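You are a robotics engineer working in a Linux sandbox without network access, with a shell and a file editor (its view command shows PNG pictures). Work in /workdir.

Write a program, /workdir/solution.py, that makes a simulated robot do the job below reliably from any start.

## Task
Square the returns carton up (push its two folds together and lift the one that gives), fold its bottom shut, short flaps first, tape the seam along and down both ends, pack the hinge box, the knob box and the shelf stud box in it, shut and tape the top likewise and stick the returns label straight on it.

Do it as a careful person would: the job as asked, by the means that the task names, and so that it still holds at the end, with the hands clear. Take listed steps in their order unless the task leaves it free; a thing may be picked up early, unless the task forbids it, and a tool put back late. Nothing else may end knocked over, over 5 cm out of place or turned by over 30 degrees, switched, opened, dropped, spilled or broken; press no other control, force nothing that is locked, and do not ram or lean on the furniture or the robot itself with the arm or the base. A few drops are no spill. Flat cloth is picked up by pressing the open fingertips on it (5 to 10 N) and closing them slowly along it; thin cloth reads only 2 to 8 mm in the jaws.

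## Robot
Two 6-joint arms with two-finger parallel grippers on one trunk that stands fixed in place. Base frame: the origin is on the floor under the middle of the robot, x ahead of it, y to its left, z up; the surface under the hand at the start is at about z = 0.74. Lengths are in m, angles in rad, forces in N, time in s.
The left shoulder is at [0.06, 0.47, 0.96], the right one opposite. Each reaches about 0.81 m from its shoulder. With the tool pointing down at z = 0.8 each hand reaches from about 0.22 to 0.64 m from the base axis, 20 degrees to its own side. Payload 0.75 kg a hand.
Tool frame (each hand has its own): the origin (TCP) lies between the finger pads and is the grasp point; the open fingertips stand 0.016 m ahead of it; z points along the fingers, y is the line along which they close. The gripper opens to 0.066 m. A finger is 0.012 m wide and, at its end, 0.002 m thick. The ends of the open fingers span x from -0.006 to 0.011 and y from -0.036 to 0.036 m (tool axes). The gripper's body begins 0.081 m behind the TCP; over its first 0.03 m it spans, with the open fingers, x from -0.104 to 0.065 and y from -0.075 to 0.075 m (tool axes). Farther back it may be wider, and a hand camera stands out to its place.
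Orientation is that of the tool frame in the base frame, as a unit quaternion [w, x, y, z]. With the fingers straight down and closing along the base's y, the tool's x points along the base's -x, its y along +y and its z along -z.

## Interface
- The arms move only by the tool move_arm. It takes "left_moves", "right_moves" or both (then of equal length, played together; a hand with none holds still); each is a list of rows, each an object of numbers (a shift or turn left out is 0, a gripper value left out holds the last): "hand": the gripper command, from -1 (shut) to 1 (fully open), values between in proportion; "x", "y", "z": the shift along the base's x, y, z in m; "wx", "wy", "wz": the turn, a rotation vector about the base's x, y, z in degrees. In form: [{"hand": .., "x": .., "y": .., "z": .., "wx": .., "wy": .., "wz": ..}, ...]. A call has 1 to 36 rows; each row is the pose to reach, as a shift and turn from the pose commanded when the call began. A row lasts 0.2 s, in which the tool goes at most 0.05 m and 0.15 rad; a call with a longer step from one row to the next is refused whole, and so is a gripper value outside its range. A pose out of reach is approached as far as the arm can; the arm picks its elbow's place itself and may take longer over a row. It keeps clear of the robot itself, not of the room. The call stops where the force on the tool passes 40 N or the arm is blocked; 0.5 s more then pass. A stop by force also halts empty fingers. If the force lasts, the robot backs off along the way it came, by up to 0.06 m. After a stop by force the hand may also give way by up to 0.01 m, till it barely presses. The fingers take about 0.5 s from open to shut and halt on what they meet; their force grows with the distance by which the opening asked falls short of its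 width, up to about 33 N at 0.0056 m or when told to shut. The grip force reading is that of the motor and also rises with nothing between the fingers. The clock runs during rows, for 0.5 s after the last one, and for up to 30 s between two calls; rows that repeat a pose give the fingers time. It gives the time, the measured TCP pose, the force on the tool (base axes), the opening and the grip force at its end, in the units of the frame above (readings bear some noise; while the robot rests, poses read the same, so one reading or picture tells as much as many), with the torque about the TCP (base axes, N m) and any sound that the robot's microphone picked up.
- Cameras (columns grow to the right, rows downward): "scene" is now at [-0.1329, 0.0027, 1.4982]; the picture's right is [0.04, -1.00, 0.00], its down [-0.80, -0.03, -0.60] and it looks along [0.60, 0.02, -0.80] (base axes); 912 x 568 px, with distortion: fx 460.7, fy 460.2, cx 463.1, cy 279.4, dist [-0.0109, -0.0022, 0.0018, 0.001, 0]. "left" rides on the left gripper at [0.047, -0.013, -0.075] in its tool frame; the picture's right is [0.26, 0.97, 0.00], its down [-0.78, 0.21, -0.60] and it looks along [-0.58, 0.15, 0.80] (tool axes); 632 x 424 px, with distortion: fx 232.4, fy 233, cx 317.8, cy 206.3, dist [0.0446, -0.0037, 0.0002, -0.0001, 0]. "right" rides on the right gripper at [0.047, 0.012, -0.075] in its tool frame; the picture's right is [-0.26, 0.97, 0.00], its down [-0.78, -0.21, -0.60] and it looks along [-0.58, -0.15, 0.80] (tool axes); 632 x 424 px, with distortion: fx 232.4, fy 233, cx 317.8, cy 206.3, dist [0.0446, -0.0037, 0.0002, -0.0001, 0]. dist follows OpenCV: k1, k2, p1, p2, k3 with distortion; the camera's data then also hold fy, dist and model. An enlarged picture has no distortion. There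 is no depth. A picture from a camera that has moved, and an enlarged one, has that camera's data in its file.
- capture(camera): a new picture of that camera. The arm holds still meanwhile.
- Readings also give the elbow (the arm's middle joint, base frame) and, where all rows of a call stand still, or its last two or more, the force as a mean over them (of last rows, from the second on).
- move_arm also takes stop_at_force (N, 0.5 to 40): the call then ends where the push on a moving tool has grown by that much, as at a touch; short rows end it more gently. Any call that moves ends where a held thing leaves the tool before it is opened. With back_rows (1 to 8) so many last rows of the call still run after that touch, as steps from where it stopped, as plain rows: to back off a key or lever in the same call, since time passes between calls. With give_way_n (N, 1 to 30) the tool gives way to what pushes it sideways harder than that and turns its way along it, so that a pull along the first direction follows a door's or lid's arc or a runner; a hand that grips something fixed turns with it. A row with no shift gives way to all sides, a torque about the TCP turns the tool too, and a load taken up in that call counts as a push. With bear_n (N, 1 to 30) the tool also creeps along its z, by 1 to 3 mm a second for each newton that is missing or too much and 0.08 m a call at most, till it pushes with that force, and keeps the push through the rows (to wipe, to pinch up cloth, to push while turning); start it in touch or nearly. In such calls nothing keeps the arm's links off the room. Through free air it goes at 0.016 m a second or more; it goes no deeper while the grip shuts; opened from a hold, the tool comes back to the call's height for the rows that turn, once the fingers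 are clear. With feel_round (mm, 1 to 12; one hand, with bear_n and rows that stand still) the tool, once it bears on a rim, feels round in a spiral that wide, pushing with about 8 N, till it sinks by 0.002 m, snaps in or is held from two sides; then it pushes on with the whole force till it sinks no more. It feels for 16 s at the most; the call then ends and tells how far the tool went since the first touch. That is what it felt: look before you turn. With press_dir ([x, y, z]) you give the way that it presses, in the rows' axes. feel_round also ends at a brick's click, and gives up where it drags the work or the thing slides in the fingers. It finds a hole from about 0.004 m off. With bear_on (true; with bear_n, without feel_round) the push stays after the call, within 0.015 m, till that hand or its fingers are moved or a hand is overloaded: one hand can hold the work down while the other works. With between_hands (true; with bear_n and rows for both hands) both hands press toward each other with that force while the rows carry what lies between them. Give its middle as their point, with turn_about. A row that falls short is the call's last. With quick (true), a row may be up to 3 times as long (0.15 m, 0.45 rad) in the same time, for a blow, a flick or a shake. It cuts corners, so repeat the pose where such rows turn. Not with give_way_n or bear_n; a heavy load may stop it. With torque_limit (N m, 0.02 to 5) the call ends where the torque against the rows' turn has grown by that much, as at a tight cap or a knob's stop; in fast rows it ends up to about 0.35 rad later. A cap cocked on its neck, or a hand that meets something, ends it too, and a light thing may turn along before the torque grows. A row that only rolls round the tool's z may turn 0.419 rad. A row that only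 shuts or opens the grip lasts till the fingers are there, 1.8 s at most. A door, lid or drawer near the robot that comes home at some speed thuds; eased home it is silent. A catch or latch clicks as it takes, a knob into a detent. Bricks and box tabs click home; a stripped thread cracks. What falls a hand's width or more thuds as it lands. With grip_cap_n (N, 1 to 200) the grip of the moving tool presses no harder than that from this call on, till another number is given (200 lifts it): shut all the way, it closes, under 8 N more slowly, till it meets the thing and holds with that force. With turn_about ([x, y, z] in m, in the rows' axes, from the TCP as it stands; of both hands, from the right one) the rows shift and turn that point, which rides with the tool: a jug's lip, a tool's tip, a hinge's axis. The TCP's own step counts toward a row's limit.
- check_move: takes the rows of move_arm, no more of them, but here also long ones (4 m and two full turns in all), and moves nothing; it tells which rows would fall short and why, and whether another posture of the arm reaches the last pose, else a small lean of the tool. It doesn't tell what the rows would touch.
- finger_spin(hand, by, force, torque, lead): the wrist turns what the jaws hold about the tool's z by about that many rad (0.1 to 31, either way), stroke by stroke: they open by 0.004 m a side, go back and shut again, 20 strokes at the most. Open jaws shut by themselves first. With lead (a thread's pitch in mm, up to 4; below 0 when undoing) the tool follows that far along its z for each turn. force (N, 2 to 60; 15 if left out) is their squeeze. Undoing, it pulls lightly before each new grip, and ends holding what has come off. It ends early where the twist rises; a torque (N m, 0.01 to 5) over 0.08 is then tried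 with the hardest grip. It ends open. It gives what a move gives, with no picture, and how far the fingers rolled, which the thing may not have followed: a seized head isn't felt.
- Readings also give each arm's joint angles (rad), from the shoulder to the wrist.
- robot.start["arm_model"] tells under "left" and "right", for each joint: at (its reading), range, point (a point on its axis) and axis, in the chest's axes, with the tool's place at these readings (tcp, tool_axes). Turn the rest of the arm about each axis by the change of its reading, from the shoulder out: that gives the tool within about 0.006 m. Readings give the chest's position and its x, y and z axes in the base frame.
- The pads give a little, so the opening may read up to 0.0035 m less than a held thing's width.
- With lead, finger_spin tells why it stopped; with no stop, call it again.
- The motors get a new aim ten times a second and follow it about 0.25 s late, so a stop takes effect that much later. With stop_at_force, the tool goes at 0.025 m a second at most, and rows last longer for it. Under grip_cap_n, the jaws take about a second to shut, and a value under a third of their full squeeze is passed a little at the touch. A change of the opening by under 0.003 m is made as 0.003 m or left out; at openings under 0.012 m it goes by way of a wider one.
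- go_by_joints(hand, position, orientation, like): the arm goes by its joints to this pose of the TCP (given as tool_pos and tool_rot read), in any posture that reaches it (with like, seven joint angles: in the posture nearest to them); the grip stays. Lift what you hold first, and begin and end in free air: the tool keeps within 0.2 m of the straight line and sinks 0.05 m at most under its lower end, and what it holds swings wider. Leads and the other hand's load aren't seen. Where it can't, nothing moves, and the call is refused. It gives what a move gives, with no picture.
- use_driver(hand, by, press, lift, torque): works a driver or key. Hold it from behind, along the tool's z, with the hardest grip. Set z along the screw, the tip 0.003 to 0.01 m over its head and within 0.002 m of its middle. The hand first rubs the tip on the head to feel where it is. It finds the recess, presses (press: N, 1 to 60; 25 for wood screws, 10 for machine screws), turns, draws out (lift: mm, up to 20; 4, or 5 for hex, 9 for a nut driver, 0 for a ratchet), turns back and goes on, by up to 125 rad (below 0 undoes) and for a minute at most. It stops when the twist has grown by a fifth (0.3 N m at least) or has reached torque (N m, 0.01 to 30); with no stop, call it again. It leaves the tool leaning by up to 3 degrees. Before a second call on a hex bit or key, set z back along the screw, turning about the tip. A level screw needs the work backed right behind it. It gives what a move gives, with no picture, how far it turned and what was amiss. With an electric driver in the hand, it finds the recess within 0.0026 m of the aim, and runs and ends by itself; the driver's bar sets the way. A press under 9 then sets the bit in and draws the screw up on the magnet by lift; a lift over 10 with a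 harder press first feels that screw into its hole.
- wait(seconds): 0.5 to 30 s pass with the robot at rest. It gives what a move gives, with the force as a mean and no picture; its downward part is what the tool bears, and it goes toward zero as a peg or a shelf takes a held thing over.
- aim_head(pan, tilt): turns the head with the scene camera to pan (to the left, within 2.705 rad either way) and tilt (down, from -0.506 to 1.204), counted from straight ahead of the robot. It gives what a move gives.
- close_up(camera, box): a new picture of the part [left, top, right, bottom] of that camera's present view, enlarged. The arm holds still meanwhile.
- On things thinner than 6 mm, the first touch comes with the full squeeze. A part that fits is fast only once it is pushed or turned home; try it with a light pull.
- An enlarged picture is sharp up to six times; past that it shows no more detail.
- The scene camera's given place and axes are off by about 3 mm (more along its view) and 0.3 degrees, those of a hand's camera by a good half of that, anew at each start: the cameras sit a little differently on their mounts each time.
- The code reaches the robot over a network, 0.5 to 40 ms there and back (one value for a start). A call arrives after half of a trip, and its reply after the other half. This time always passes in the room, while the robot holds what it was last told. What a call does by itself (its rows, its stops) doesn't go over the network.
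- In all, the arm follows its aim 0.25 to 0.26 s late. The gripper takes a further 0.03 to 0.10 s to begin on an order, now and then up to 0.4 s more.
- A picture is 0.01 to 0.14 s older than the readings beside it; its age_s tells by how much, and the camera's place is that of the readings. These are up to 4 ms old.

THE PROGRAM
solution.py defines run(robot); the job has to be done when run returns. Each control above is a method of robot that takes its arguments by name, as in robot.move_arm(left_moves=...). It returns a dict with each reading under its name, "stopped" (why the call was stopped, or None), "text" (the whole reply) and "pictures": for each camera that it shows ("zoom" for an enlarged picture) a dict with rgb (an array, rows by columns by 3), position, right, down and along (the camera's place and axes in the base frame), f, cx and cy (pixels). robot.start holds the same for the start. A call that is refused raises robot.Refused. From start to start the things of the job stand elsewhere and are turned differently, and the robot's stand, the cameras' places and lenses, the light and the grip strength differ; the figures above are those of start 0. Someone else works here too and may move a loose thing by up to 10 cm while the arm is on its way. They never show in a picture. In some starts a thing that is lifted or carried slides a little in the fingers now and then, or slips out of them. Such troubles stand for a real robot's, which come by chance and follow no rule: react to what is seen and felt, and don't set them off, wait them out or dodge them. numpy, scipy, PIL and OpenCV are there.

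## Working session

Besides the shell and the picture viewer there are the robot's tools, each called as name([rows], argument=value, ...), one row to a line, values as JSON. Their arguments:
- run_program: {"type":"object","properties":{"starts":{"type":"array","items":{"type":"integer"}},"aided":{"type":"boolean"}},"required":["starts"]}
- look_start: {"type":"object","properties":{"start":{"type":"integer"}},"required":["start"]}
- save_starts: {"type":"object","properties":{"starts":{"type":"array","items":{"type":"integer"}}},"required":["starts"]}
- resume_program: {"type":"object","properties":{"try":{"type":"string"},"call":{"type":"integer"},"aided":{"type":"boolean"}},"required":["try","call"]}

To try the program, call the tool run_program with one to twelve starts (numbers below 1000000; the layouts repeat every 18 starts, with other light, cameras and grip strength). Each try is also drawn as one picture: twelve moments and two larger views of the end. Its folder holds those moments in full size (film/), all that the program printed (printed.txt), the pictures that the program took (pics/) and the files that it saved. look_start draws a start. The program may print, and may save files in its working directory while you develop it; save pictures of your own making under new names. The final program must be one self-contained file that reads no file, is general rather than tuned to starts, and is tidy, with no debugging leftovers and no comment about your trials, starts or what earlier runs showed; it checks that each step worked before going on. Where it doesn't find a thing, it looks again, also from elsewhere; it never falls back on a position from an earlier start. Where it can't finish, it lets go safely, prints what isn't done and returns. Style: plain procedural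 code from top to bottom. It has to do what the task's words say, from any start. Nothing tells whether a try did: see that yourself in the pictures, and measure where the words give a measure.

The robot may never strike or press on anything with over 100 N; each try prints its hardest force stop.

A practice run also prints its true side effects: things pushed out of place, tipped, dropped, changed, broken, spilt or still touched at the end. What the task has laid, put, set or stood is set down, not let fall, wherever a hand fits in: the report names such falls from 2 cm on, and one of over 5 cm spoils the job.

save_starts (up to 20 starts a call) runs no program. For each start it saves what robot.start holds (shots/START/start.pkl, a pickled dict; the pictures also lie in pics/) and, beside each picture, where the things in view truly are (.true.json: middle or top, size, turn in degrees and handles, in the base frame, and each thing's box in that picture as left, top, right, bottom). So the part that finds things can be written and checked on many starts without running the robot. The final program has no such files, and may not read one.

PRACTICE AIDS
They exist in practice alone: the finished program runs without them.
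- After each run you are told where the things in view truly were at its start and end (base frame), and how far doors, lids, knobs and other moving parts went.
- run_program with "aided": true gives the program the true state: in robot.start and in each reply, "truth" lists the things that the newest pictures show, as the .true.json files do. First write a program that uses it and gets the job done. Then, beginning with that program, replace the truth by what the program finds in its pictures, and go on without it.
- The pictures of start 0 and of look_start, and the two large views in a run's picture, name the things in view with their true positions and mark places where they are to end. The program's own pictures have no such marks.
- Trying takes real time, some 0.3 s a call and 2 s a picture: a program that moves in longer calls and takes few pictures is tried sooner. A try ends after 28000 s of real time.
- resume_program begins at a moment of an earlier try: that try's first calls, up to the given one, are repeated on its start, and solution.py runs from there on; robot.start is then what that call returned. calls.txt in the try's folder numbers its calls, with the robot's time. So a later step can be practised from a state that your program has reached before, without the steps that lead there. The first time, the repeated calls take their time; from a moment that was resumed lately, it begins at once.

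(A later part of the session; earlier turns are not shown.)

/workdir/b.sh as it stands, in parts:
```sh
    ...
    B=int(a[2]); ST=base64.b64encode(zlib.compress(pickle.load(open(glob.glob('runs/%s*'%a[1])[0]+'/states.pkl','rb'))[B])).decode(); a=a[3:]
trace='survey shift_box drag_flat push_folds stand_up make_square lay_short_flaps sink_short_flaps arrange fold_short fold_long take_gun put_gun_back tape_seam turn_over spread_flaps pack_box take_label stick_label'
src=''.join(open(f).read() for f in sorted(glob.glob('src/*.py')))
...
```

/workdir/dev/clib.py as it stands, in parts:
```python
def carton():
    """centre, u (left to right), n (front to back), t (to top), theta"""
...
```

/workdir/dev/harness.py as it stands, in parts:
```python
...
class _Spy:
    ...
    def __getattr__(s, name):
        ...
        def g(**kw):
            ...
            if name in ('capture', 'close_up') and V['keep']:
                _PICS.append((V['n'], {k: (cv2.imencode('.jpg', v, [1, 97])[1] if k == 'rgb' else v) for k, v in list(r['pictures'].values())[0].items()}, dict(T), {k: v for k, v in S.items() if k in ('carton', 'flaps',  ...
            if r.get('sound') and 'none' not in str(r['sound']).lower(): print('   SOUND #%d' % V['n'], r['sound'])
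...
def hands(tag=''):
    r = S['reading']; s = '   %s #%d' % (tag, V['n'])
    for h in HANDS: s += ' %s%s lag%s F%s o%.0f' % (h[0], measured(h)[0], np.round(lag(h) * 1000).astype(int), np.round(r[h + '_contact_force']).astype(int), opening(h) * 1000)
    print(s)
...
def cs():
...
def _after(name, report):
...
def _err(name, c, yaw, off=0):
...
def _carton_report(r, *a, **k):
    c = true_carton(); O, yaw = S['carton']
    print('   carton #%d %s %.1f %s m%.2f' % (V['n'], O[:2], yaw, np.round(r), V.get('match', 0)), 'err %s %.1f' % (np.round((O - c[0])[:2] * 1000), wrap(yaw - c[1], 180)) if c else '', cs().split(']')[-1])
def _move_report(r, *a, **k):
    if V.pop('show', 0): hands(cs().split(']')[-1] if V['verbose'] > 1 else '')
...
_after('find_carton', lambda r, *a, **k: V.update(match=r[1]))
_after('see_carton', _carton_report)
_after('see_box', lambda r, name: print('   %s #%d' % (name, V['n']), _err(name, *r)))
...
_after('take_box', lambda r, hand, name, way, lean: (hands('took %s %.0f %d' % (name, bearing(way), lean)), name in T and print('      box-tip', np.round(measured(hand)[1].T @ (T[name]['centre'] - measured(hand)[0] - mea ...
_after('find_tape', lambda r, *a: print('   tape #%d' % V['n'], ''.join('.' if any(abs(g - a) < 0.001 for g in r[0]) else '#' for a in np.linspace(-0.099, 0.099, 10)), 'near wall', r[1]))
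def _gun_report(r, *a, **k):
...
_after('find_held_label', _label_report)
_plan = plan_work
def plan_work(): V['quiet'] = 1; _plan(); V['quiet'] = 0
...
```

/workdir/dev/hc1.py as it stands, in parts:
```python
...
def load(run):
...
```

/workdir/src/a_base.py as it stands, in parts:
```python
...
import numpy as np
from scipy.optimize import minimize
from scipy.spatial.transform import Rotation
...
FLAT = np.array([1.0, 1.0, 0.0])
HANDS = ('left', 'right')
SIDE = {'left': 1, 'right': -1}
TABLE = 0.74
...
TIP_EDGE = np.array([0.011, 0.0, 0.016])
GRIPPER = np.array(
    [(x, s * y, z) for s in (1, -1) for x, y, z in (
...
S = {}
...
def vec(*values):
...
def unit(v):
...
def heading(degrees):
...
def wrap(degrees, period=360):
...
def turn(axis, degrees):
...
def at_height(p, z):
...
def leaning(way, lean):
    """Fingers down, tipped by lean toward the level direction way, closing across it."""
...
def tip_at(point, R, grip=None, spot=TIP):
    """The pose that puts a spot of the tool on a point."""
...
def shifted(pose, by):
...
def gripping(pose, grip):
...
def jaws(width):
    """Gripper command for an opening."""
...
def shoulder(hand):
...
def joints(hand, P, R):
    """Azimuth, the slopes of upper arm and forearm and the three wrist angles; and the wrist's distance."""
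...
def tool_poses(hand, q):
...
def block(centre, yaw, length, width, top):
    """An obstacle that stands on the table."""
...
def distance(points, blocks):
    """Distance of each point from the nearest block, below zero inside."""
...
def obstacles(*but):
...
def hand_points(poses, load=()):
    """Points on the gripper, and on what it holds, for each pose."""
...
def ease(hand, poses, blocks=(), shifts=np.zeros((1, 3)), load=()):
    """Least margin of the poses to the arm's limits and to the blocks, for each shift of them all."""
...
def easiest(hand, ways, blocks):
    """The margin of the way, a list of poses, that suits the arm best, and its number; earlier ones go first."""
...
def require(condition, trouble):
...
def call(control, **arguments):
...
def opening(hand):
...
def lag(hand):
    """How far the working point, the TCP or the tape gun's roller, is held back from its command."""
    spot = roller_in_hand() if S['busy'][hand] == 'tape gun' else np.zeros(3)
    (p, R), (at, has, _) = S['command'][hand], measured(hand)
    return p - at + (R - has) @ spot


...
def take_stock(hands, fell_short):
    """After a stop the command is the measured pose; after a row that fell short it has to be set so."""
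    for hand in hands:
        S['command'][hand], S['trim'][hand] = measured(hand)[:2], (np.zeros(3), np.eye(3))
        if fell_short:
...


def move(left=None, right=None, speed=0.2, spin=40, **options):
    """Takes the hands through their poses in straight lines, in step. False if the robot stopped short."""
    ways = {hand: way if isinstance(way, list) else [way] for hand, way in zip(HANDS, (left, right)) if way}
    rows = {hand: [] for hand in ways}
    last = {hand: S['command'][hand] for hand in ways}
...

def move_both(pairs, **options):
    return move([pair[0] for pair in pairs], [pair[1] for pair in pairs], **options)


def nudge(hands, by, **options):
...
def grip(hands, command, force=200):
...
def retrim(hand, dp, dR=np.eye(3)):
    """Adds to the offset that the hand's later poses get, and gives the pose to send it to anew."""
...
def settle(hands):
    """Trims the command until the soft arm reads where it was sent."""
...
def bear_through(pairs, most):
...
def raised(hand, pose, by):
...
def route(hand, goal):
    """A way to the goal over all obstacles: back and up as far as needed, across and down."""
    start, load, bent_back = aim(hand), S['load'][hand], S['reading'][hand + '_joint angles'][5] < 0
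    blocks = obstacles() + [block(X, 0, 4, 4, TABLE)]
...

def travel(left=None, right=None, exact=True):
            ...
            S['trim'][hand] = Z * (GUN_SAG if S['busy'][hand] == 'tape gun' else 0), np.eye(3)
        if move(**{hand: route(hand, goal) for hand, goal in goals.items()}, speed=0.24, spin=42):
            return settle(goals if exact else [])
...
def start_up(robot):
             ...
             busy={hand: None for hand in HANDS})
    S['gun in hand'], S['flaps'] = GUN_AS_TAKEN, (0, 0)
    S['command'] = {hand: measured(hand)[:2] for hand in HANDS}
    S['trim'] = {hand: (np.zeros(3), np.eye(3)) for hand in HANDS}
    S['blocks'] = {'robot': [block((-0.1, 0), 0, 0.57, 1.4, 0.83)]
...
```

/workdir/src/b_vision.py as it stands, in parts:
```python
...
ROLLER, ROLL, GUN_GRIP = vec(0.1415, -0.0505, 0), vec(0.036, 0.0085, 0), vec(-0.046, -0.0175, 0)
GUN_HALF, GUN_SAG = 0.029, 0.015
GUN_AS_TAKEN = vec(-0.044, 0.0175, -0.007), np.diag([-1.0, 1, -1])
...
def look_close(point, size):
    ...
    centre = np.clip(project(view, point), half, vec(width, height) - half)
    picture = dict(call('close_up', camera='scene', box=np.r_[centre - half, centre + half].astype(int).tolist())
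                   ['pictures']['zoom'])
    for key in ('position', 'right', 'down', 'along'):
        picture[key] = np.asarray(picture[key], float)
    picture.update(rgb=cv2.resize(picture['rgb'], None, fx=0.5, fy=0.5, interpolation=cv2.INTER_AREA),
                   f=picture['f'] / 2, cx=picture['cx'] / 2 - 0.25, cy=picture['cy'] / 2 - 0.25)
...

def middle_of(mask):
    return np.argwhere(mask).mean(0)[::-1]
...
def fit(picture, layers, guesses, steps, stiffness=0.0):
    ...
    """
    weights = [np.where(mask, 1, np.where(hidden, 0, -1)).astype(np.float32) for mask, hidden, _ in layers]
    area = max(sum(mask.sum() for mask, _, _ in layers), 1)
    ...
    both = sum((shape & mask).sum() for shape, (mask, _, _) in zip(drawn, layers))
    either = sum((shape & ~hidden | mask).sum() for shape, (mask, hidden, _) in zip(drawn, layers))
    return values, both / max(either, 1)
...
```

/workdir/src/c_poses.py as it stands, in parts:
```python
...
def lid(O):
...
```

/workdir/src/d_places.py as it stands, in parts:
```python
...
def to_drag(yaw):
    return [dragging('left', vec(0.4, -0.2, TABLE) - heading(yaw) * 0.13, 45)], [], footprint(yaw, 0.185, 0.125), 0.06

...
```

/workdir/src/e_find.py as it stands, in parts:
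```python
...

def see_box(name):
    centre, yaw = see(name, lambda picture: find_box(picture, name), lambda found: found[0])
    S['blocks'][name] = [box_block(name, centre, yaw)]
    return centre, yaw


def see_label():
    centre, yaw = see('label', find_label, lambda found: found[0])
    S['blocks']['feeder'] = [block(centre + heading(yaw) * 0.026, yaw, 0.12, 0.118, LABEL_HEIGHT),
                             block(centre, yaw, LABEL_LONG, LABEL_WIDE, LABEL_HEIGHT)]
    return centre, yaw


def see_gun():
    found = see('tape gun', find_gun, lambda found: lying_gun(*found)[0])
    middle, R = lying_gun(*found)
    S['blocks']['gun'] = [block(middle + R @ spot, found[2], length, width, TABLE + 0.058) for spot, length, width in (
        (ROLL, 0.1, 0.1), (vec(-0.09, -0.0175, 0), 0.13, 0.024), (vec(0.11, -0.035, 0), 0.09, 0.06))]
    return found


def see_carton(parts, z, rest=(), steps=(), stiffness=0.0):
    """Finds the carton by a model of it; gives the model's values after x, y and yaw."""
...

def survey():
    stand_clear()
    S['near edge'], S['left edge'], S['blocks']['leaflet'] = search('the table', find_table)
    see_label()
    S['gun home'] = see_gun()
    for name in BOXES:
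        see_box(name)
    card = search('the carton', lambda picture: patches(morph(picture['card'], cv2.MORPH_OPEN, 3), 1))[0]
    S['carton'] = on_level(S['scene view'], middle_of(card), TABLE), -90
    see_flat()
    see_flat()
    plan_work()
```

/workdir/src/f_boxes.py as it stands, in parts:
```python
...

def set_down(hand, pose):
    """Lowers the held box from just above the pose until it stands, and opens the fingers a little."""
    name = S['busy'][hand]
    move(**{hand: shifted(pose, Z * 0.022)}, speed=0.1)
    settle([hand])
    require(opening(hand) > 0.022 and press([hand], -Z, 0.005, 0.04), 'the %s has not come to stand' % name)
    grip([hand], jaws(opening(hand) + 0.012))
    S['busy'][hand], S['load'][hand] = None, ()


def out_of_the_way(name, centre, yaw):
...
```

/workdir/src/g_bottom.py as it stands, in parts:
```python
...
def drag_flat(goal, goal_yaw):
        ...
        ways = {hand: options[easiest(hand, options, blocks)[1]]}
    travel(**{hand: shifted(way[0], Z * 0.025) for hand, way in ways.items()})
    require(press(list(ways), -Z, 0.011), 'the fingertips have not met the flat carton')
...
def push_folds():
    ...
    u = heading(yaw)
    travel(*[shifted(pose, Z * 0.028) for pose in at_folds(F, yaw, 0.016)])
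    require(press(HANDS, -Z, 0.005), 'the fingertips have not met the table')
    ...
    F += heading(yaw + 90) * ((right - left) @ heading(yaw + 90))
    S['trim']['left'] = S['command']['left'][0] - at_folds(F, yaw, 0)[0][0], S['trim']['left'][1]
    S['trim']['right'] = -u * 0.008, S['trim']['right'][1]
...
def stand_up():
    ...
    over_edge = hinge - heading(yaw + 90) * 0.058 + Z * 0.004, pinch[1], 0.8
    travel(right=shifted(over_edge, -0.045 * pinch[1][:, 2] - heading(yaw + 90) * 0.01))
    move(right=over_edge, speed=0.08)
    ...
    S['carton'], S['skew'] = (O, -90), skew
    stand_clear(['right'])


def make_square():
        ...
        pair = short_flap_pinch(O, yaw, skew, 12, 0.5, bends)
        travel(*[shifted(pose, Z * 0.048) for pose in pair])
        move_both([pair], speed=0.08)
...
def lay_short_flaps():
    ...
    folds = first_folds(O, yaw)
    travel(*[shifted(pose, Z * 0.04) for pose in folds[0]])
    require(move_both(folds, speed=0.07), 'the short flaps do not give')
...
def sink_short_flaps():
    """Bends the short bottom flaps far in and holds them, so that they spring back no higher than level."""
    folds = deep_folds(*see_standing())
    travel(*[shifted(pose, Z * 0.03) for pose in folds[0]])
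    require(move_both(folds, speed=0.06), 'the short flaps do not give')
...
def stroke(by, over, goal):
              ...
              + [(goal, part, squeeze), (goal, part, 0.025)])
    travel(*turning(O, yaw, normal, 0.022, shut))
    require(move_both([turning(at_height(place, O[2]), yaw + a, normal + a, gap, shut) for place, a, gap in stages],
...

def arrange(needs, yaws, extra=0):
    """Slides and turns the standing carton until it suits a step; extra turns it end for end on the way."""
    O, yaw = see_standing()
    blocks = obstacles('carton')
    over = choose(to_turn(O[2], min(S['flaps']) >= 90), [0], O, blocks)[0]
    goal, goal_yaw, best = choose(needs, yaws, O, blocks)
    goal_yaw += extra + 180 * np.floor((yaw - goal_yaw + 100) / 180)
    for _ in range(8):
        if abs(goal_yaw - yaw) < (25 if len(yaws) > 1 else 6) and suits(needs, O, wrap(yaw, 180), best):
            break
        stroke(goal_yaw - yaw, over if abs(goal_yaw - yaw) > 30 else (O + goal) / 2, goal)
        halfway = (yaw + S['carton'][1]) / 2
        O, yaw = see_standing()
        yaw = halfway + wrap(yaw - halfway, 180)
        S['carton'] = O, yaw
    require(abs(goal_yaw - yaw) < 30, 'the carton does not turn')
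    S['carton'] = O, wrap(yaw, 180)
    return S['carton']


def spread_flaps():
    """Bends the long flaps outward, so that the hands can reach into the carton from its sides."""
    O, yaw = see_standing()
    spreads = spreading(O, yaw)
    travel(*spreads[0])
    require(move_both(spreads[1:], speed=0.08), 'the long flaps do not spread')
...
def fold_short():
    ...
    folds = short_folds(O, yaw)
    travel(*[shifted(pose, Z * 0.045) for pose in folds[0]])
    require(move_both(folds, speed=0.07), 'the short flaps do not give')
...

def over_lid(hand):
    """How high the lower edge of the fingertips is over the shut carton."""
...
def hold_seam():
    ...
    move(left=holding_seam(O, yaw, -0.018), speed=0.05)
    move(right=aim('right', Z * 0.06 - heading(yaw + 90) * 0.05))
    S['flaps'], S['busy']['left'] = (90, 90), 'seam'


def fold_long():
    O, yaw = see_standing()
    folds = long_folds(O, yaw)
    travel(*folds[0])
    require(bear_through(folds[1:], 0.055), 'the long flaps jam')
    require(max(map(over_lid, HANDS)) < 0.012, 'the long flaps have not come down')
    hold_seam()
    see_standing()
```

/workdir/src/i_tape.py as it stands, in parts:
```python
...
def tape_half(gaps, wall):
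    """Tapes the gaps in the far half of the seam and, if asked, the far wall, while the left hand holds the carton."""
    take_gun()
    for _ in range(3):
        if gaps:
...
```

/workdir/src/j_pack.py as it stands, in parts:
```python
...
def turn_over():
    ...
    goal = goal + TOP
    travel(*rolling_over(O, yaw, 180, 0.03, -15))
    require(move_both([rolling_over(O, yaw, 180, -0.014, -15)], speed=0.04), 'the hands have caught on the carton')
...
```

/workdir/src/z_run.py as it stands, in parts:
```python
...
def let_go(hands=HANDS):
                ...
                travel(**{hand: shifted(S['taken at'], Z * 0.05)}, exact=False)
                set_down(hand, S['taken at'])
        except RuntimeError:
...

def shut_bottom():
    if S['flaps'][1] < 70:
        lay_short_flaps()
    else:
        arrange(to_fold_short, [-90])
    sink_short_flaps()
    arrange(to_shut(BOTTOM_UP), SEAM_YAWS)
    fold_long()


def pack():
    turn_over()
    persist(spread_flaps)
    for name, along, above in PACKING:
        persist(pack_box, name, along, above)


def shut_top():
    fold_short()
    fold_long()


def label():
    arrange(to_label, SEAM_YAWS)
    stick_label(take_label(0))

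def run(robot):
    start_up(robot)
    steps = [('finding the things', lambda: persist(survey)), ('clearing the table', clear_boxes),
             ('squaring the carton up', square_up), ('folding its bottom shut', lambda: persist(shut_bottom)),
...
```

```bash
cd /workdir && cp -r src dev/src_099 && PYTHONPATH=tools python3 - <<'P'
from ed import *
sub("from scipy.optimize import minimize","from scipy.optimize import least_squares, minimize")
func('measured','''def as_read(hand):
    w, x, y, z = S['reading'][hand + '_tool_rot']
    return vec(*S['reading'][hand + '_tool_pos']), Rotation.from_quat([x, y, z, w]).as_matrix(), None


def offset(hand, pose, sign=1):
    """Where the hand truly is when its motors read this pose; with sign -1, what they read when it is there."""
    q = joints(hand, *pose[:2])[0]
    P, R = tool_poses(hand, np.array([q, q + sign * S['joint offsets'][hand]]))
    return pose[0] + P[1] - P[0], R[1], pose[2]


def measured(hand):
    return offset(hand, as_read(hand))
''')
func('aim','''def untrimmed(hand):
    (p, R), (dp, dR) = S['command'][hand], S['trim'][hand]
    return p - dp, dR.T @ R, None


def aim(hand, by=(0, 0, 0), grip=None):
    """The pose that the hand was last sent to, shifted by some."""
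    p, R, _ = offset(hand, untrimmed(hand))
    return p + by, R, grip
''')
sub("(p, R), (at, has, _) = S['command'][hand], measured(hand)","(p, R), (at, has, _) = S['command'][hand], as_read(hand)")
sub("S['command'][hand], S['trim'][hand] = measured(hand)[:2], (np.zeros(3), np.eye(3))","S['command'][hand], S['trim'][hand] = as_read(hand)[:2], (np.zeros(3), np.eye(3))")
sub('''def move(left=None, right=None, speed=0.2, spin=40, **options):
    """Takes the hands through their poses in straight lines, in step. False if the robot stopped short."""
    ways = {hand: way if isinstance(way, list) else [way] for hand, way in zip(HANDS, (left, right)) if way}
''','''def drive(ways, speed=0.2, spin=40, **options):
    """Takes the hands through poses, as their motors read them, straight and in step. False if they stopped short."""
''')
sub('''def move_both(pairs, **options):''','''def move(left=None, right=None, **options):
    """Takes each hand to a pose or through a list of them."""
    return drive({hand: [offset(hand, pose, -1) for pose in (way if isinstance(way, list) else [way])]
                  for hand, way in zip(HANDS, (left, right)) if way}, **options)


def move_both(pairs, **options):''')
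sub("start, load, bent_back = aim(hand), S['load'][hand]","start, load, bent_back = untrimmed(hand), S['load'][hand]")
sub("if move(**{hand: route(hand, goal) for hand, goal in goals.items()}, speed=0.24, spin=42):","if drive({hand: route(hand, offset(hand, goal, -1)) for hand, goal in goals.items()}, 0.24, 42):")
sub('''    S['command'] = {hand: measured(hand)[:2] for hand in HANDS}
''','''    S['eye offsets'], S['joint offsets'] = np.zeros(6), {hand: np.zeros(6) for hand in HANDS}
    S['command'] = {hand: as_read(hand)[:2] for hand in HANDS}
''')
sub("S['trim']['left'] = S['command']['left'][0] - at_folds(F, yaw, 0)[0][0], S['trim']['left'][1]","retrim('left', aim('left')[0] - at_folds(F, yaw, 0)[0][0])")
func('look','''def view_axes(picture):
    return np.column_stack([picture[key] for key in ('right', 'down', 'along')])


def shifted_view(picture, position, R):
    return dict(picture, position=position, right=R[:, 0], down=R[:, 1], along=R[:, 2])


def true_view(picture, camera):
    """The picture with its camera where that truly is."""
    position, R = vec(*picture['position']), view_axes(picture)
    if camera == 'scene':
        return shifted_view(picture, position + R @ S['eye offsets'][:3], R @ Rotation.from_rotvec(S['eye offsets'][3:]).as_matrix())
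    (read, as_if, _), (at, has, _) = as_read(camera), measured(camera)
    return shifted_view(picture, at + has @ as_if.T @ (position - read), has @ as_if.T @ R)


def look(camera='scene'):
    """A picture with its colours sorted. A camera's first one has to show the table, to learn the wood's colour."""
    S[camera + ' view'] = picture = true_view(call('capture', camera=camera)['pictures'][camera], camera)
    if camera + ' wood' not in S:
        middle, half = (vec(0.47, -0.11, 0), (0.13, 0.49)) if camera == 'scene' else (measured(camera)[0], (0.15, 0.15))
        grid = np.stack(np.meshgrid(*[np.arange(-h, h, 0.005) for h in half], 0), -1)[:, :, 0]
        S[camera + ' wood'] = wood_colour(picture, at_height(middle, TABLE) + grid)
    return sort_colours(picture, S[camera + ' wood'])
''')
sub('''    picture = dict(call('close_up', camera='scene', box=np.r_[centre - half, centre + half].astype(int).tolist())
                   ['pictures']['zoom'])
    for key in ('position', 'right', 'down', 'along'):
        picture[key] = np.asarray(picture[key], float)
''','''    reply = call('close_up', camera='scene', box=np.r_[centre - half, centre + half].astype(int).tolist())
    picture = true_view(reply['pictures']['zoom'], 'scene')
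''')
sub("np.where(mask, 1, np.where(hidden, 0, -1))","np.where(mask, 1, np.where(hidden, 0, -1))")
sub("either = sum((shape & ~hidden | mask).sum()","either = sum((np.where(hidden, False, shape) | mask).sum()")
after('middle_of','''def find_fingertip(picture, pose, side):
    """The pixel at which an open finger's dark tip shows, near where the pose puts it; None if it doesn't stand out."""
    p, R = pose[0], pose[1] * vec(1, side, 1)
    pixel, mm = project(picture, p + R @ FINGERTIP), picture['f'] / ((p - picture['position']) @ picture['along']) / 1000
    dark = np.clip((S['scene wood'][0] - log_colour(picture)[..., 0] - 0.5) / 0.55, 0, 1).astype(np.float32)
    finger, size, slack = draw(picture, [p + FINGER_END @ R.T]) > 0, int(12 * mm), int(25 * mm)
    column, row = pixel.astype(int)
    if not (0 <= row < dark.shape[0] and 0 <= column < dark.shape[1]):
        return None
    near = np.linalg.norm(np.indices(dark.shape).T - (row, column), axis=-1).T < 11 * mm
    inside, around = finger & near, morph(finger, cv2.MORPH_DILATE, int(5 * mm) | 1) & ~finger & near
    cut = lambda layer, half: np.pad(layer.astype(np.float32), half)[row:row + 2 * half, column:column + 2 * half]
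    contrast = cv2.matchTemplate(cut(dark, size + slack), cut(inside / inside.sum() - around / around.sum(), size), cv2.TM_CCORR)
    _, best, _, place = cv2.minMaxLoc(contrast)
    return pixel + place - slack if best > 0.62 else None
''')
sub("GRIPPER = np.array(","""FINGERTIP = np.array([0.001, 0.0338, 0.015])
FINGER_END = np.array([(s * x, y, z) for s in (1, -1) for x, y, z in (
    (0.003, 0.033, 0.016), (0.003, 0.0348, 0.016), (0.0145, 0.033, -0.02), (0.0145, 0.0465, -0.02))])
GRIPPER = np.array(""")
after('dragging','''def showing(hand, x, y, way, lean, roll):
    """Open fingers over the table, side on to the head."""
    side = SIDE[hand]
    return tip_at(vec(x, y * side - 0.05, 0.875), leaning(heading(way * side), lean) @ turn(Z, roll * side), 1)
''')
func('survey','''def survey():
    stand_clear()
    S['near edge'], S['left edge'], S['blocks']['leaflet'] = search('the table', find_table)
    see_label()
    see_gun()
    for name in BOXES:
        see_box(name)
    card = search('the carton', lambda picture: patches(morph(picture['card'], cv2.MORPH_OPEN, 3), 1))[0]
    S['carton'] = on_level(S['scene view'], middle_of(card), TABLE), -90
    see_flat()
    see_flat()


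def adopt(offsets):
    S['eye offsets'] = offsets[:6]
    for hand, (azimuth, upper, elbow, *wrist) in zip(HANDS, offsets[6:].reshape(2, 6)):
        S['joint offsets'][hand] = vec(azimuth, upper, upper + elbow, *wrist)


def calibrate():
    """Shows the fingertips to the head in many poses, and finds from that how its camera and the joints are off."""
    adopt(np.zeros(18))
    sightings = []
    for stance in ((0.38, 0.4, -70, 10, 0), (0.36, 0.34, 30, 10, 0), (0.36, 0.36, -120, 35, 0), (0.46, 0.3, -130, 20, -60),
                   (0.46, 0.16, -100, 35, 0), (0.42, 0.1, -120, 40, -45), (0.42, 0.1, -90, 60, 0), (0.36, 0.1, -90, 65, 80),
                   (0.4, 0.1, -60, 45, 45), (0.36, 0.1, -90, 15, 0)):
        poses = {hand: showing(hand, *stance) for hand in HANDS if ease(hand, [showing(hand, *stance)], obstacles())[0] > 0.01}
        if poses:
            travel(**poses, exact=False)
        for hand in poses:
            picture = look_close(as_read(hand)[0], 0.2)
            for side in (1, -1):
                pixel = find_fingertip(picture, as_read(hand), side)
                if pixel is not None:
                    camera = {key: picture[key] for key in ('position', 'right', 'down', 'along', 'f', 'cx', 'cy')}
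                    sightings.append((hand, as_read(hand), side, camera, pixel))
    require(min(sum(seen[0] == hand for seen in sightings) for hand in HANDS) > 4, 'I cannot see my fingertips')
    usual = np.r_[0.003, 0.003, 0.007, np.radians([0.3, 0.3, 0.3] + [0.4, 0.4, 0.4, 2, 2, 3] * 2)]

    def misfit(shares):
        adopt(shares * usual)
        misses = []
        for hand, pose, side, camera, pixel in sightings:
            p, R, _ = offset(hand, pose)
            miss = (project(true_view(camera, 'scene'), p + R @ (FINGERTIP * (1, side, 1))) - pixel) / camera['f'] / 0.002
            misses.append(miss / np.sqrt(1 + np.linalg.norm(miss) / 2))
        return np.concatenate(misses + [shares])

    adopt(least_squares(misfit, np.zeros(18), max_nfev=15).x * usual)


def get_bearings():
    persist(survey)
    persist(calibrate)
    persist(survey)
    plan_work()
''')
sub("('finding the things', lambda: persist(survey))","('finding the things', get_bearings)")
# set_down
func('set_down','''def set_down(hand, pose):
    """Lowers the held box from just above the pose until it stands, and opens the fingers a little."""
    name = S['busy'][hand]
    move(**{hand: shifted(pose, Z * 0.018)}, speed=0.1)
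    settle([hand])
    require(opening(hand) > 0.022 and press([hand], -Z, 0.006), 'the %s has slipped' % name)
    require(measured(hand)[0][2] < pose[0][2] + 0.016, 'the %s has landed on something' % name)
    grip([hand], jaws(opening(hand) + 0.012))
    S['busy'][hand], S['load'][hand] = None, ()
''')
P
cat tools/ed.py | head -40; grep -n "S\['command'\]\|gun home" src/*.py | cut -c1-150
```

```text
import re,glob
def _find(test):
    fs=[f for f in sorted(glob.glob('/workdir/src/*.py')) if test(open(f).read())]; assert len(fs)==1, fs; return fs[0]
def sub(old, new, f=None):
    f=f or _find(lambda s: old in s); s=open(f).read(); assert s.count(old)==1, (f, s.count(old), old[:60]); open(f,'w').write(s.replace(old,new))
def func(name, new):
    """replace (or with '' delete) a top-level function"""
    pat=r'^def %s\(.*?(?=\n\n\n|\Z)'%name
    f=_find(lambda s: re.search(pat,s,re.S|re.M)); s=open(f).read(); m=re.search(pat,s,re.S|re.M)
    t=s[:m.start()]+new.strip('\n')+s[m.end():] if new else s[:m.start()-3]+s[m.end():]
    open(f,'w').write(t if t.endswith('\n') else t+'\n')
def after(name, new):
    pat=r'^def %s\(.*?(?=\n\n\n|\Z)'%name
    f=_find(lambda s: re.search(pat,s,re.S|re.M)); m=re.search(pat,open(f).read(),re.S|re.M)
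    func(name, m.group(0).rstrip('\n')+'\n\n\n'+new.strip('\n'))
if __name__=='__main__':
    import sys
    for name in sys.argv[1:]:
        for f in sorted(glob.glob('/workdir/src/*.py')):
            m=re.search(r'^def %s\(.*?(?=\n\n\n|\Z)'%name,open(f).read(),re.S|re.M)
            if m: print(m.group(0)+'\n')
src/a_base.py:242:    (p, R), (dp, dR) = S['command'][hand], S['trim'][hand]
src/a_base.py:255:    (p, R), (at, has, _) = S['command'][hand], as_read(hand)
src/a_base.py:267:        S['command'][hand], S['trim'][hand] = as_read(hand)[:2], (np.zeros(3), np.eye(3))
src/a_base.py:279:    last = {hand: S['command'][hand] for hand in ways}
src/a_base.py:297:            p0, R0 = S['command'][hand]
src/a_base.py:308:            S['command'][hand] = rows[hand][first:first + 36][-1][:2]
src/a_base.py:452:    S['command'] = {hand: as_read(hand)[:2] for hand in HANDS}
src/h_tape.py:31:    way = gun_way(S['gun home'])
```

```bash
cd /workdir && PYTHONPATH=tools python3 - <<'P'
from ed import *
# ---- carton tracking
func('see_carton','''def note_carton(O, yaw, shape):
    """Notes where the carton is; shape holds the corners of its panels for a carton over the origin along x."""
    size = np.ptp(shape, axis=(0, 1))
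    S['carton'], S['carton shape'] = (O, yaw), shape
    S['blocks']['carton'] = [block(O, yaw, size[0], size[1], shape[..., 2].max() + 0.004)]


def see_carton(parts, z, rest=(), steps=(), stiffness=0.0):
    """Finds the carton by a model of it; gives the model's values after x, y and yaw."""
    O, yaw = S['carton']

    def finder(picture):
        values, match = find_carton(picture, parts, (O[0], O[1], yaw, *rest), (0.01, 0.01, 4, *steps), stiffness)
        return match > 0.82 and list(values)

    x, y, yaw, *rest = finder(look_close(at_height(O, z + 0.03), 0.46)) or search('the carton', finder)
    note_carton(vec(x, y, z), yaw, parts(0, 0, 0, *rest))
    return rest


def approach(left=None, right=None):
    """Brings the hands up to the carton as it was last seen, and makes sure that it has not been moved meanwhile."""
    travel(left, right)
    (O, yaw), shape = S['carton'], S['carton shape']
    (x, y, now), match = find_carton(look_close(O + Z * 0.03, 0.46), lambda x, y, yaw: shape @ turn(Z, yaw).T + (x, y, 0),
                                     (O[0], O[1], yaw), (0.01, 0.01, 4))
    if match > 0.82 and (np.hypot(x - O[0], y - O[1]) > 0.016 or abs(now - yaw) > 8):
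        note_carton(vec(x, y, O[2]), now, shape)
        raise RuntimeError('the carton has been moved')
''')
sub("    travel(**{hand: shifted(way[0], Z * 0.025) for hand, way in ways.items()})","    approach(**{hand: shifted(way[0], Z * 0.025) for hand, way in ways.items()})")
sub("travel(*[shifted(pose, Z * 0.028) for pose in at_folds(F, yaw, 0.016)])","approach(*[shifted(pose, Z * 0.028) for pose in at_folds(F, yaw, 0.016)])")
sub("    travel(right=shifted(over_edge,","    approach(right=shifted(over_edge,")
sub("travel(*[shifted(pose, Z * 0.048) for pose in pair])","approach(*[shifted(pose, Z * 0.048) for pose in pair])")
sub("    travel(*[shifted(pose, Z * 0.04) for pose in folds[0]])","    approach(*[shifted(pose, Z * 0.04) for pose in folds[0]])")
sub("    travel(*[shifted(pose, Z * 0.03) for pose in folds[0]])","    approach(*[shifted(pose, Z * 0.03) for pose in folds[0]])")
sub("    travel(*turning(O, yaw, normal, 0.022, shut))","    approach(*turning(O, yaw, normal, 0.022, shut))")
sub("    travel(*spreads[0])","    approach(*spreads[0])")
sub("    travel(*[shifted(pose, Z * 0.045) for pose in folds[0]])","    approach(*[shifted(pose, Z * 0.045) for pose in folds[0]])")
sub("    travel(*rolling_over(O, yaw, 180, 0.03, -15))","    approach(*rolling_over(O, yaw, 180, 0.03, -15))")
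sub('''    O, yaw = S['carton']
    folds = first_folds(O, yaw)
''','''    see_tube(93)
    O, yaw = S['carton']
    folds = first_folds(O, yaw)
''')
func('arrange','''def arrange(needs, yaws, extra=0):
    """Slides and turns the standing carton until it suits a step; extra turns it end for end on the way."""
    O, yaw = see_standing()
    blocks = obstacles('carton')
    over = choose(to_turn(O[2], min(S['flaps']) >= 90), [0], O, blocks)[0]
    goal, goal_yaw, best = choose(needs, yaws, O, blocks)
    ends = 180 * np.floor((yaw - goal_yaw + 100) / 180) + extra
    beyond = np.zeros(3)
    for _ in range(8):
        by, miss = goal_yaw + ends - yaw, goal - O * FLAT
        if (abs(by) < 6 and np.linalg.norm(miss) < 0.007
                or abs(by) < (25 if len(yaws) > 1 else 6) and suits(needs, O, yaw - ends, best)):
            break
        if abs(by) < 10 and np.linalg.norm(miss) < 0.025:
            beyond = np.clip(beyond + 0.6 * miss, -0.012, 0.012)
        persist(stroke, by, over if abs(by) > 30 else (O + goal) / 2, goal + beyond)
        halfway = (yaw + S['carton'][1]) / 2
        O, yaw = see_standing()
        yaw = halfway + wrap(yaw - halfway, 180)
        S['carton'] = O, yaw
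    require(abs(goal_yaw + ends - yaw) < 30, 'the carton does not turn')
    S['carton'] = O, yaw - ends
    return S['carton']
''')
func('over_lid','')
func('fold_long','''def fold_long():
    """Folds both long flaps down at once and leaves the left hand on them."""
    O, yaw = see_standing()
    folds = long_folds(O, yaw)
    approach(*folds[0])
    if not bear_through(folds[1:-5], 0.055):
        S['flaps'] = 0, 80
        raise RuntimeError('the long flaps jam on the short ones')
    S['flaps'] = 40, 90
    require(bear_through(folds[-5:], 0.055), 'the long flaps do not come down')
    hold_seam()
    require(not find_raised_flap(look_close(lid(O), 0.4), *see_shut()), 'a long flap has sprung up')
    S['flaps'], S['busy']['left'] = (90, 90), 'seam'
''')
sub('''    move(right=aim('right', Z * 0.06 - heading(yaw + 90) * 0.05))
    S['flaps'], S['busy']['left'] = (90, 90), 'seam'
''','''    move(right=aim('right', Z * 0.06 - heading(yaw + 90) * 0.11))
''')
func('see_standing','''def see_shut():
    z = S['carton'][0][2]
    see_carton(lambda x, y, yaw: standing_panels(z, x, y, yaw, 90, 90, 90, 90, 90), z)
    return S['carton']


def see_standing():
    """Finds the squared carton, whose upper flaps stand about as noted (long ones, short ones)."""
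    z, (long, short) = S['carton'][0][2], S['flaps']
    if min(long, short) >= 90:
        return see_shut()
    see_carton(lambda x, y, yaw, *flaps: standing_panels(z, x, y, yaw, 90, *flaps), z, (long, long, short, short),
               (10, 10, 10, 10), vec(0, 0, 0, 1, 1, 1, 1) * 0.001)
    return S['carton']
''')
after('find_tape','''def find_raised_flap(picture, O, yaw):
    """Whether card shows beyond the shut carton where a long flap that has sprung up would stand."""
    drawn = lambda *flaps: draw(picture, standing_panels(O[2], O[0], O[1], yaw, 90, *flaps, 90, 90)) > 0
    outside = ~morph(drawn(90, 90), cv2.MORPH_DILATE, 11)
    return any(picture['card'][drawn(*flaps) & outside].mean() > 0.4 for flaps in ((45, 90), (90, 45)))
''')
func('shut_bottom','''def shut_bottom():
    if S['flaps'][1] < 70:
        lay_short_flaps()
    if S['flaps'][1] < 90:
        arrange(to_fold_short, [-90])
        sink_short_flaps()
    arrange(to_shut(BOTTOM_UP), SEAM_YAWS)
    fold_long()
''')
func('shut_top','''def shut_top():
    arrange(to_pack, SEAM_YAWS)
    if S['flaps'][1] < 90:
        if S['flaps'][0] > -30:
            spread_flaps()
        fold_short()
    fold_long()
''')
sub('''    arrange(to_pack, SEAM_YAWS)
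    if S['flaps'][1] < 90:''','''    if S['flaps'][1] < 90:''')
func('let_go','''def back_out(hand):
    """Lifts the hand a little; near the carton, so far that it and its load are clear of any flap."""
    points = hand_points([aim(hand)], S['load'][hand])[0]
    near = points[distance(points * FLAT, S['blocks'].get('carton', [])) < 0.03, 2]
    rise = max(S['carton'][0][2] + 0.135 - near.min(), 0.05) if len(near) else 0.05
    move(**{hand: raised(hand, aim(hand), rise)}, speed=0.12)


def let_go(hands=HANDS):
    """Lays down what the hands still hold, opens them and brings them to rest."""
    call('wait', seconds=1.5)
    for hand in hands:
        held = S['busy'][hand]
        if held == 'tape gun' and opening(hand) > 0.01 or held in BOXES and opening(hand) > 0.022:
            back_out(hand)
            try:
                put_gun_back() if held == 'tape gun' else put_box_back(hand)
                continue
            except RuntimeError:
                if S['busy'][hand] and opening(hand) > 0.01:
                    take_stock([hand], True)
                    press([hand], -Z, 0.006, 0.3)
        S['busy'][hand], S['load'][hand] = None, ()
        grip([hand], max(jaws(opening(hand) + 0.02), 0))
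    for hand in hands:
        back_out(hand)
    stand_clear(hands)
''')
after('set_down','''def put_box_back(hand):
    travel(**{hand: shifted(S['taken at'], Z * 0.05)}, exact=False)
    set_down(hand, S['taken at'])
''')
func('see_box','''def see_box(name):
    """Finds a box from the head or, where something hides it, with the left hand's camera."""
    try:
        see(name, lambda picture: find_box(picture, name), lambda found: found[0])
    except RuntimeError:
        S[name] = peer_for_box(name)
    S['blocks'][name] = [box_block(name, *S[name])]
    return S[name]


def peer_for_box(name):
    last = [S[name][0]] if name in S else []
    for spot in last + [vec(x, y, 0) for y in (0.3, 0.1, -0.1) for x in (0.3, 0.5)]:
        way = unit((spot - shoulder('left')) * FLAT)
        pose = raised('left', tip_at(at_height(spot, 0.96) - way * 0.06, leaning(way, 10), 1), 0.01)
        if ease('left', [pose], obstacles())[0] > 0:
            travel(left=pose, exact=False)
            found = find_box(look('left'), name)
            if found:
                return found
    raise RuntimeError('I cannot find the ' + name)
''')
# ---- gun
sub("GUN_HALF, GUN_SAG = 0.029, 0.015","GUN_END, GUN_HALF, GUN_SAG = vec(-0.13, -0.0175, 0), 0.029, 0.015")
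func('take_gun','''def grip_gun(gun, pose):
    """Grips the handle of the lying gun in a pose, once the hand's camera has shown that the gun is still there."""
    travel(right=gripping(shifted(pose, Z * 0.07), 0.6))
    found = find_gun(look('right'))
    require(not found or gun_offset(found, gun) < 0.02, 'the tape gun has been moved')
    move(right=shifted(gripping(pose, 0.6), Z * 0.032), speed=0.1)
    settle(['right'])
    move(right=gripping(pose, 0.6), speed=0.05)
    require(not S['stopped'] and lag('right')[2] > -0.018, 'a finger has landed on the tape gun')
    settle(['right'])
    grip(['right'], -1)
    require(0.011 < opening('right') < 0.024, 'the fingers have missed the handle of the tape gun')
    del S['blocks']['gun']


def gun_offset(a, b):
    """How far the handle's end or the roller of a lying gun has gone between two places."""
    (one, R), (other, Q) = lying_gun(*a), lying_gun(*b)
    return max(np.linalg.norm(one - other + (R - Q) @ spot) for spot in (GUN_END, ROLLER))


def hang_gun(goal):
    """Lifts the gun by the end of its handle, so that it swings down, and lays it at goal, on either side."""
    gun = see_gun()
    (middle, R), (there, Q) = lying_gun(*gun), lying_gun(*goal)
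    start, end, nose = middle + R @ GUN_END - Z * 0.005, there + Q @ GUN_END, Q[:, 0]
    ways = [[(start + Z * up, leaning(R[:, 0] * side, lean), -1) for up in (0, 0.15, 0.31)]
            + [(end + nose * on + Z * up, leaning(nose * side * gun[3] * goal[3], 0), -1)
               for on, up in ((0.2, 0.3), (0.17, 0.255), (0.1, 0.238), (0.04, 0.208), (0, 0.17), (0, 0))]
            for lean in (0, 20, -20) for side in (1, -1)]
    room, best = easiest('right', ways, obstacles('gun'))
    require(room > -0.005, 'the tape gun lies out of reach')
    way = ways[best]
    grip_gun(gun, way[0])
    S['busy']['right'] = 'hanging gun'
    carry_gun(way[1:3], speed=0.1)
    S['load']['right'] = (drum(-Z * 0.17, 0.07, 0.26) @ way[2][1])
    travel(right=way[3])
    carry_gun(way[4:], speed=0.07)
    grip(['right'], 0.6)
    S['busy']['right'], S['load']['right'] = None, ()
    nudge(['right'], Z * 0.08)
    stand_clear(['right'])
    return see_gun()


def fetch_gun():
    """Brings the gun back to its place after a fall. Where somebody else has moved it, that is its place."""
    before, gun = S['tape gun'], see_gun()
    if 'gun home' not in S or not S['gun astray'] and gun_offset(before, gun) > 0.03:
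        S['gun home'] = gun
    for _ in range(3):
        if gun[3] != S['gun home'][3] or gun_offset(gun, S['gun home']) > 0.05:
            S['gun astray'] = True
            gun = hang_gun(S['gun home'])
    require(gun[3] == S['gun home'][3], 'the tape gun does not turn over')
    S['gun astray'] = False
    return gun


def take_gun():
    gun = fetch_gun()
    way = gun_way(gun)
    grip_gun(gun, way[0])
    S['busy']['right'], S['load']['right'], S['gun astray'] = 'tape gun', gun_load(), True
    carry_gun(way[1:], spin=24)
''')
sub('''    stand_clear(['right'])
    see_gun()
''','''    stand_clear(['right'])
    fetch_gun()
''')
sub("S['gun in hand'], S['flaps'] = GUN_AS_TAKEN, (0, 0)","S['gun in hand'], S['gun astray'], S['flaps'] = GUN_AS_TAKEN, False, (0, 0)")
sub('''    gun = fetch_gun()
    way = gun_way(gun)''','''    gun, S['gun in hand'] = fetch_gun(), GUN_AS_TAKEN
    way = gun_way(gun)''')
func('tape_seam','''def hold_carton():
    approach(left=holding_seam(*see_standing(), 0.025))
    require(press(['left'], -Z, 0.018), 'the left hand has missed the carton')
    S['busy']['left'] = 'seam'


def tape_seam():
    """Tapes the far half, turns the carton end for end and goes on so, until both ends have been seen taped."""
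    far_wall, gaps = False, [0.011, 0.099]
    for _ in range(8):
        if gaps or not far_wall:
            if not S['busy']['left']:
                persist(hold_carton)
            persist(tape_half, gaps, not far_wall, hands=['right'])
            let_go(['left'])
        stand_clear()
        gaps, near_wall = tape_gaps()
        if far_wall and near_wall and not gaps:
            return
        arrange(to_tape(S['carton'][0][2]), SEAM_YAWS, -180)
        far_wall, gaps = near_wall, [-along for along in gaps if along < 0]
    raise RuntimeError('the tape has gaps')
''')
sub('''while the left hand holds the carton."""
    take_gun()''','''while the left hand holds the carton."""
    nudge(['left'], -Z * max(0.018 + lag('left')[2], 0), speed=0.05)
    take_gun()''')
func('pack','''def pack():
    persist(turn_over)
    persist(spread_flaps)
    for name, along, above in PACKING:
        persist(pack_box, name, along, above)
''')
P
python3 - <<'P'
s=open('/workdir/dev/harness.py').read()
s=s.replace("'gun in hand', 'command',","'gun in hand', 'eye offsets', 'joint offsets', 'command',")
s=s.replace("_plan = plan_work","""_after('calibrate', lambda r: print('   calibration eye', np.round(S['eye offsets'][:3] * 1000), np.round(np.degrees(S['eye offsets'][3:]), 1), *[np.round(np.degrees(S['joint offsets'][h]), 1) for h in HANDS]))
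def _gunfind_report(r, pic):
    if pic['f'] < 300 and pic['rgb'].shape[0] == 424: print('   gun by hand', r and _err('blue tape gun', vec(*r[:2]), r[2]))
_after('find_gun', _gunfind_report)
_after('find_raised_flap', lambda r, *a: print('   raised flap', r, cs().split(']')[-1]))
_plan = plan_work""")
open('/workdir/dev/harness.py','w').write(s)
P
sed -i "s/trace='survey/trace='get_bearings hang_gun/" b.sh
./b.sh 'V["keep"]=1
get_bearings()
home=fetch_gun()
V["verbose"]=1
hang_gun((*home[:3],-1)); peek(0.5,vec(*home[:2],TABLE))
V["verbose"]=0
S["gun astray"]=True
fetch_gun(); take_gun(); put_gun_back()'
python3 - <<'P'
exec(open('dev/hc1.py').read().split("if __name__")[0])
for run in ('099_start0','099_start1','099_start2'):
    P=load('runs/'+run)
    import re
    for m in re.findall(r'MARK (\d+) fold_long.*',open('runs/%s/log.txt'%run).read()):
        for n,p,T,s,r in P:
            if n==int(m):
                p.update(rgb=cv2.resize(p['rgb'],None,fx=.5,fy=.5,interpolation=cv2.INTER_AREA),f=p['f']/2,cx=p['cx']/2,cy=p['cy']/2); sort_colours(p,s['scene wood'])
                O,yaw=s['carton']; (x,y,yaw),mt=find_carton(p,lambda x,y,yaw:standing_panels(O[2],x,y,yaw,90,90,90,90,90),(*O[:2],yaw),(.01,.01,4)); O=vec(x,y,O[2])
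                drawn = lambda *flaps: draw(p, standing_panels(O[2], O[0], O[1], yaw, 90, *flaps, 90, 90)) > 0
                outside = ~morph(drawn(90, 90), cv2.MORPH_DILATE, 11)
                print(run,n,round(mt,2),[(round(p['card'][drawn(*f)&outside].mean(),2),(drawn(*f)&outside).sum()) for f in ((45,90),(90,45))],[(k[15:],t['now']) for k,t in T.items() if 'flap' in k and ('front' in k or 'back' in k)])
P
```

```text
built
099_start0 227 0.93 [(np.float64(0.0), np.int64(217)), (np.float64(0.37), np.int64(165))] [('front bottom flap', 90.4), ('back bottom flap', 83.0), ('front top flap', 3.4), ('back top flap', 0.1)]
099_start0 727 0.93 [(np.float64(0.0), np.int64(171)), (np.float64(0.0), np.int64(137))] [('back top flap', 90.3), ('front top flap', 80.1), ('back bottom flap', 90.0), ('front bottom flap', 90.0)]
099_start1 280 0.93 [(np.float64(0.02), np.int64(223)), (np.float64(0.0), np.int64(182))] [('back bottom flap', 90.2), ('front bottom flap', 85.2), ('back top flap', 1.9), ('front top flap', 1.9)]
099_start2 215 0.85 [(np.float64(0.68), np.int64(246)), (np.float64(0.82), np.int64(156))] [('front bottom flap', 38.0), ('back bottom flap', 89.9), ('front top flap', 8.1), ('back top flap', -3.2)]
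```

```bash
cd /workdir && cat >> dev/hc1.py <<'P'
P
cat > dev/ld.py <<'P'
import pickle,sys,re,glob
exec(''.join(open(f).read() for f in sorted(glob.glob('/workdir/src/*.py'))))
np.set_printoptions(precision=3,suppress=True,linewidth=190)
def load(run):
    """[(call, picture as the program saw it, truth, state, reading)]"""
    out=[]
    for n,pic,T,s,r in pickle.load(open(glob.glob('/workdir/runs/'+run+'*')[0]+'/pics.pkl','rb')):
        out.append((n,pic,T,s,r))
    return out
def ready(item):
    n,pic,T,s,r=item; S.update({'eye offsets':np.zeros(6),'joint offsets':{h:np.zeros(6) for h in HANDS}}); S.update(s); S['reading']=r
    p=dict(pic,rgb=cv2.imdecode(pic['rgb'],1)); cam='scene'
    if p['rgb'].shape[0]==424 and p['f']<300: cam=min(HANDS,key=lambda h:np.linalg.norm(vec(*r[h+'_tool_pos'])-p['position']))
    p=true_view(p,cam)
    if 'dist' not in p: p.update(rgb=cv2.resize(p['rgb'],None,fx=.5,fy=.5,interpolation=cv2.INTER_AREA),f=p['f']/2,cx=p['cx']/2-.25,cy=p['cy']/2-.25)
    w=s.get(cam+' wood')
    if w is None: w=wood_colour(p,at_height(measured(cam)[0],TABLE)+np.stack(np.meshgrid(*[np.arange(-.15,.15,0.005)]*2,0),-1)[:,:,0])
    return sort_colours(p,w)
def pic(run,n): 
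    it=[i for i in load(run) if i[0]==n][0]; return ready(it),it[2]
P
python3 - <<'P'
exec(open('/workdir/dev/ld.py').read())
for run,n in (('099_start0',227),('099_start0',727),('099_start1',280),('099_start2',215)):
    p,T=pic(run,n); O,yaw=S['carton']
    print(run,n,[round(find_carton(p,lambda x,y,yaw:standing_panels(O[2],x,y,yaw,90,*f,90,90),(*O[:2],yaw),(.01,.01,4))[1],3) for f in ((90,90),(40,90),(90,40),(40,40))])
P
```

```text
099_start0 227 [np.float64(0.926), np.float64(0.901), np.float64(0.925), np.float64(0.9)]
099_start0 727 [np.float64(0.926), np.float64(0.899), np.float64(0.905), np.float64(0.88)]
099_start1 280 [np.float64(0.931), np.float64(0.925), np.float64(0.922), np.float64(0.917)]
099_start2 215 [np.float64(0.852), np.float64(0.875), np.float64(0.859), np.float64(0.882)]
```

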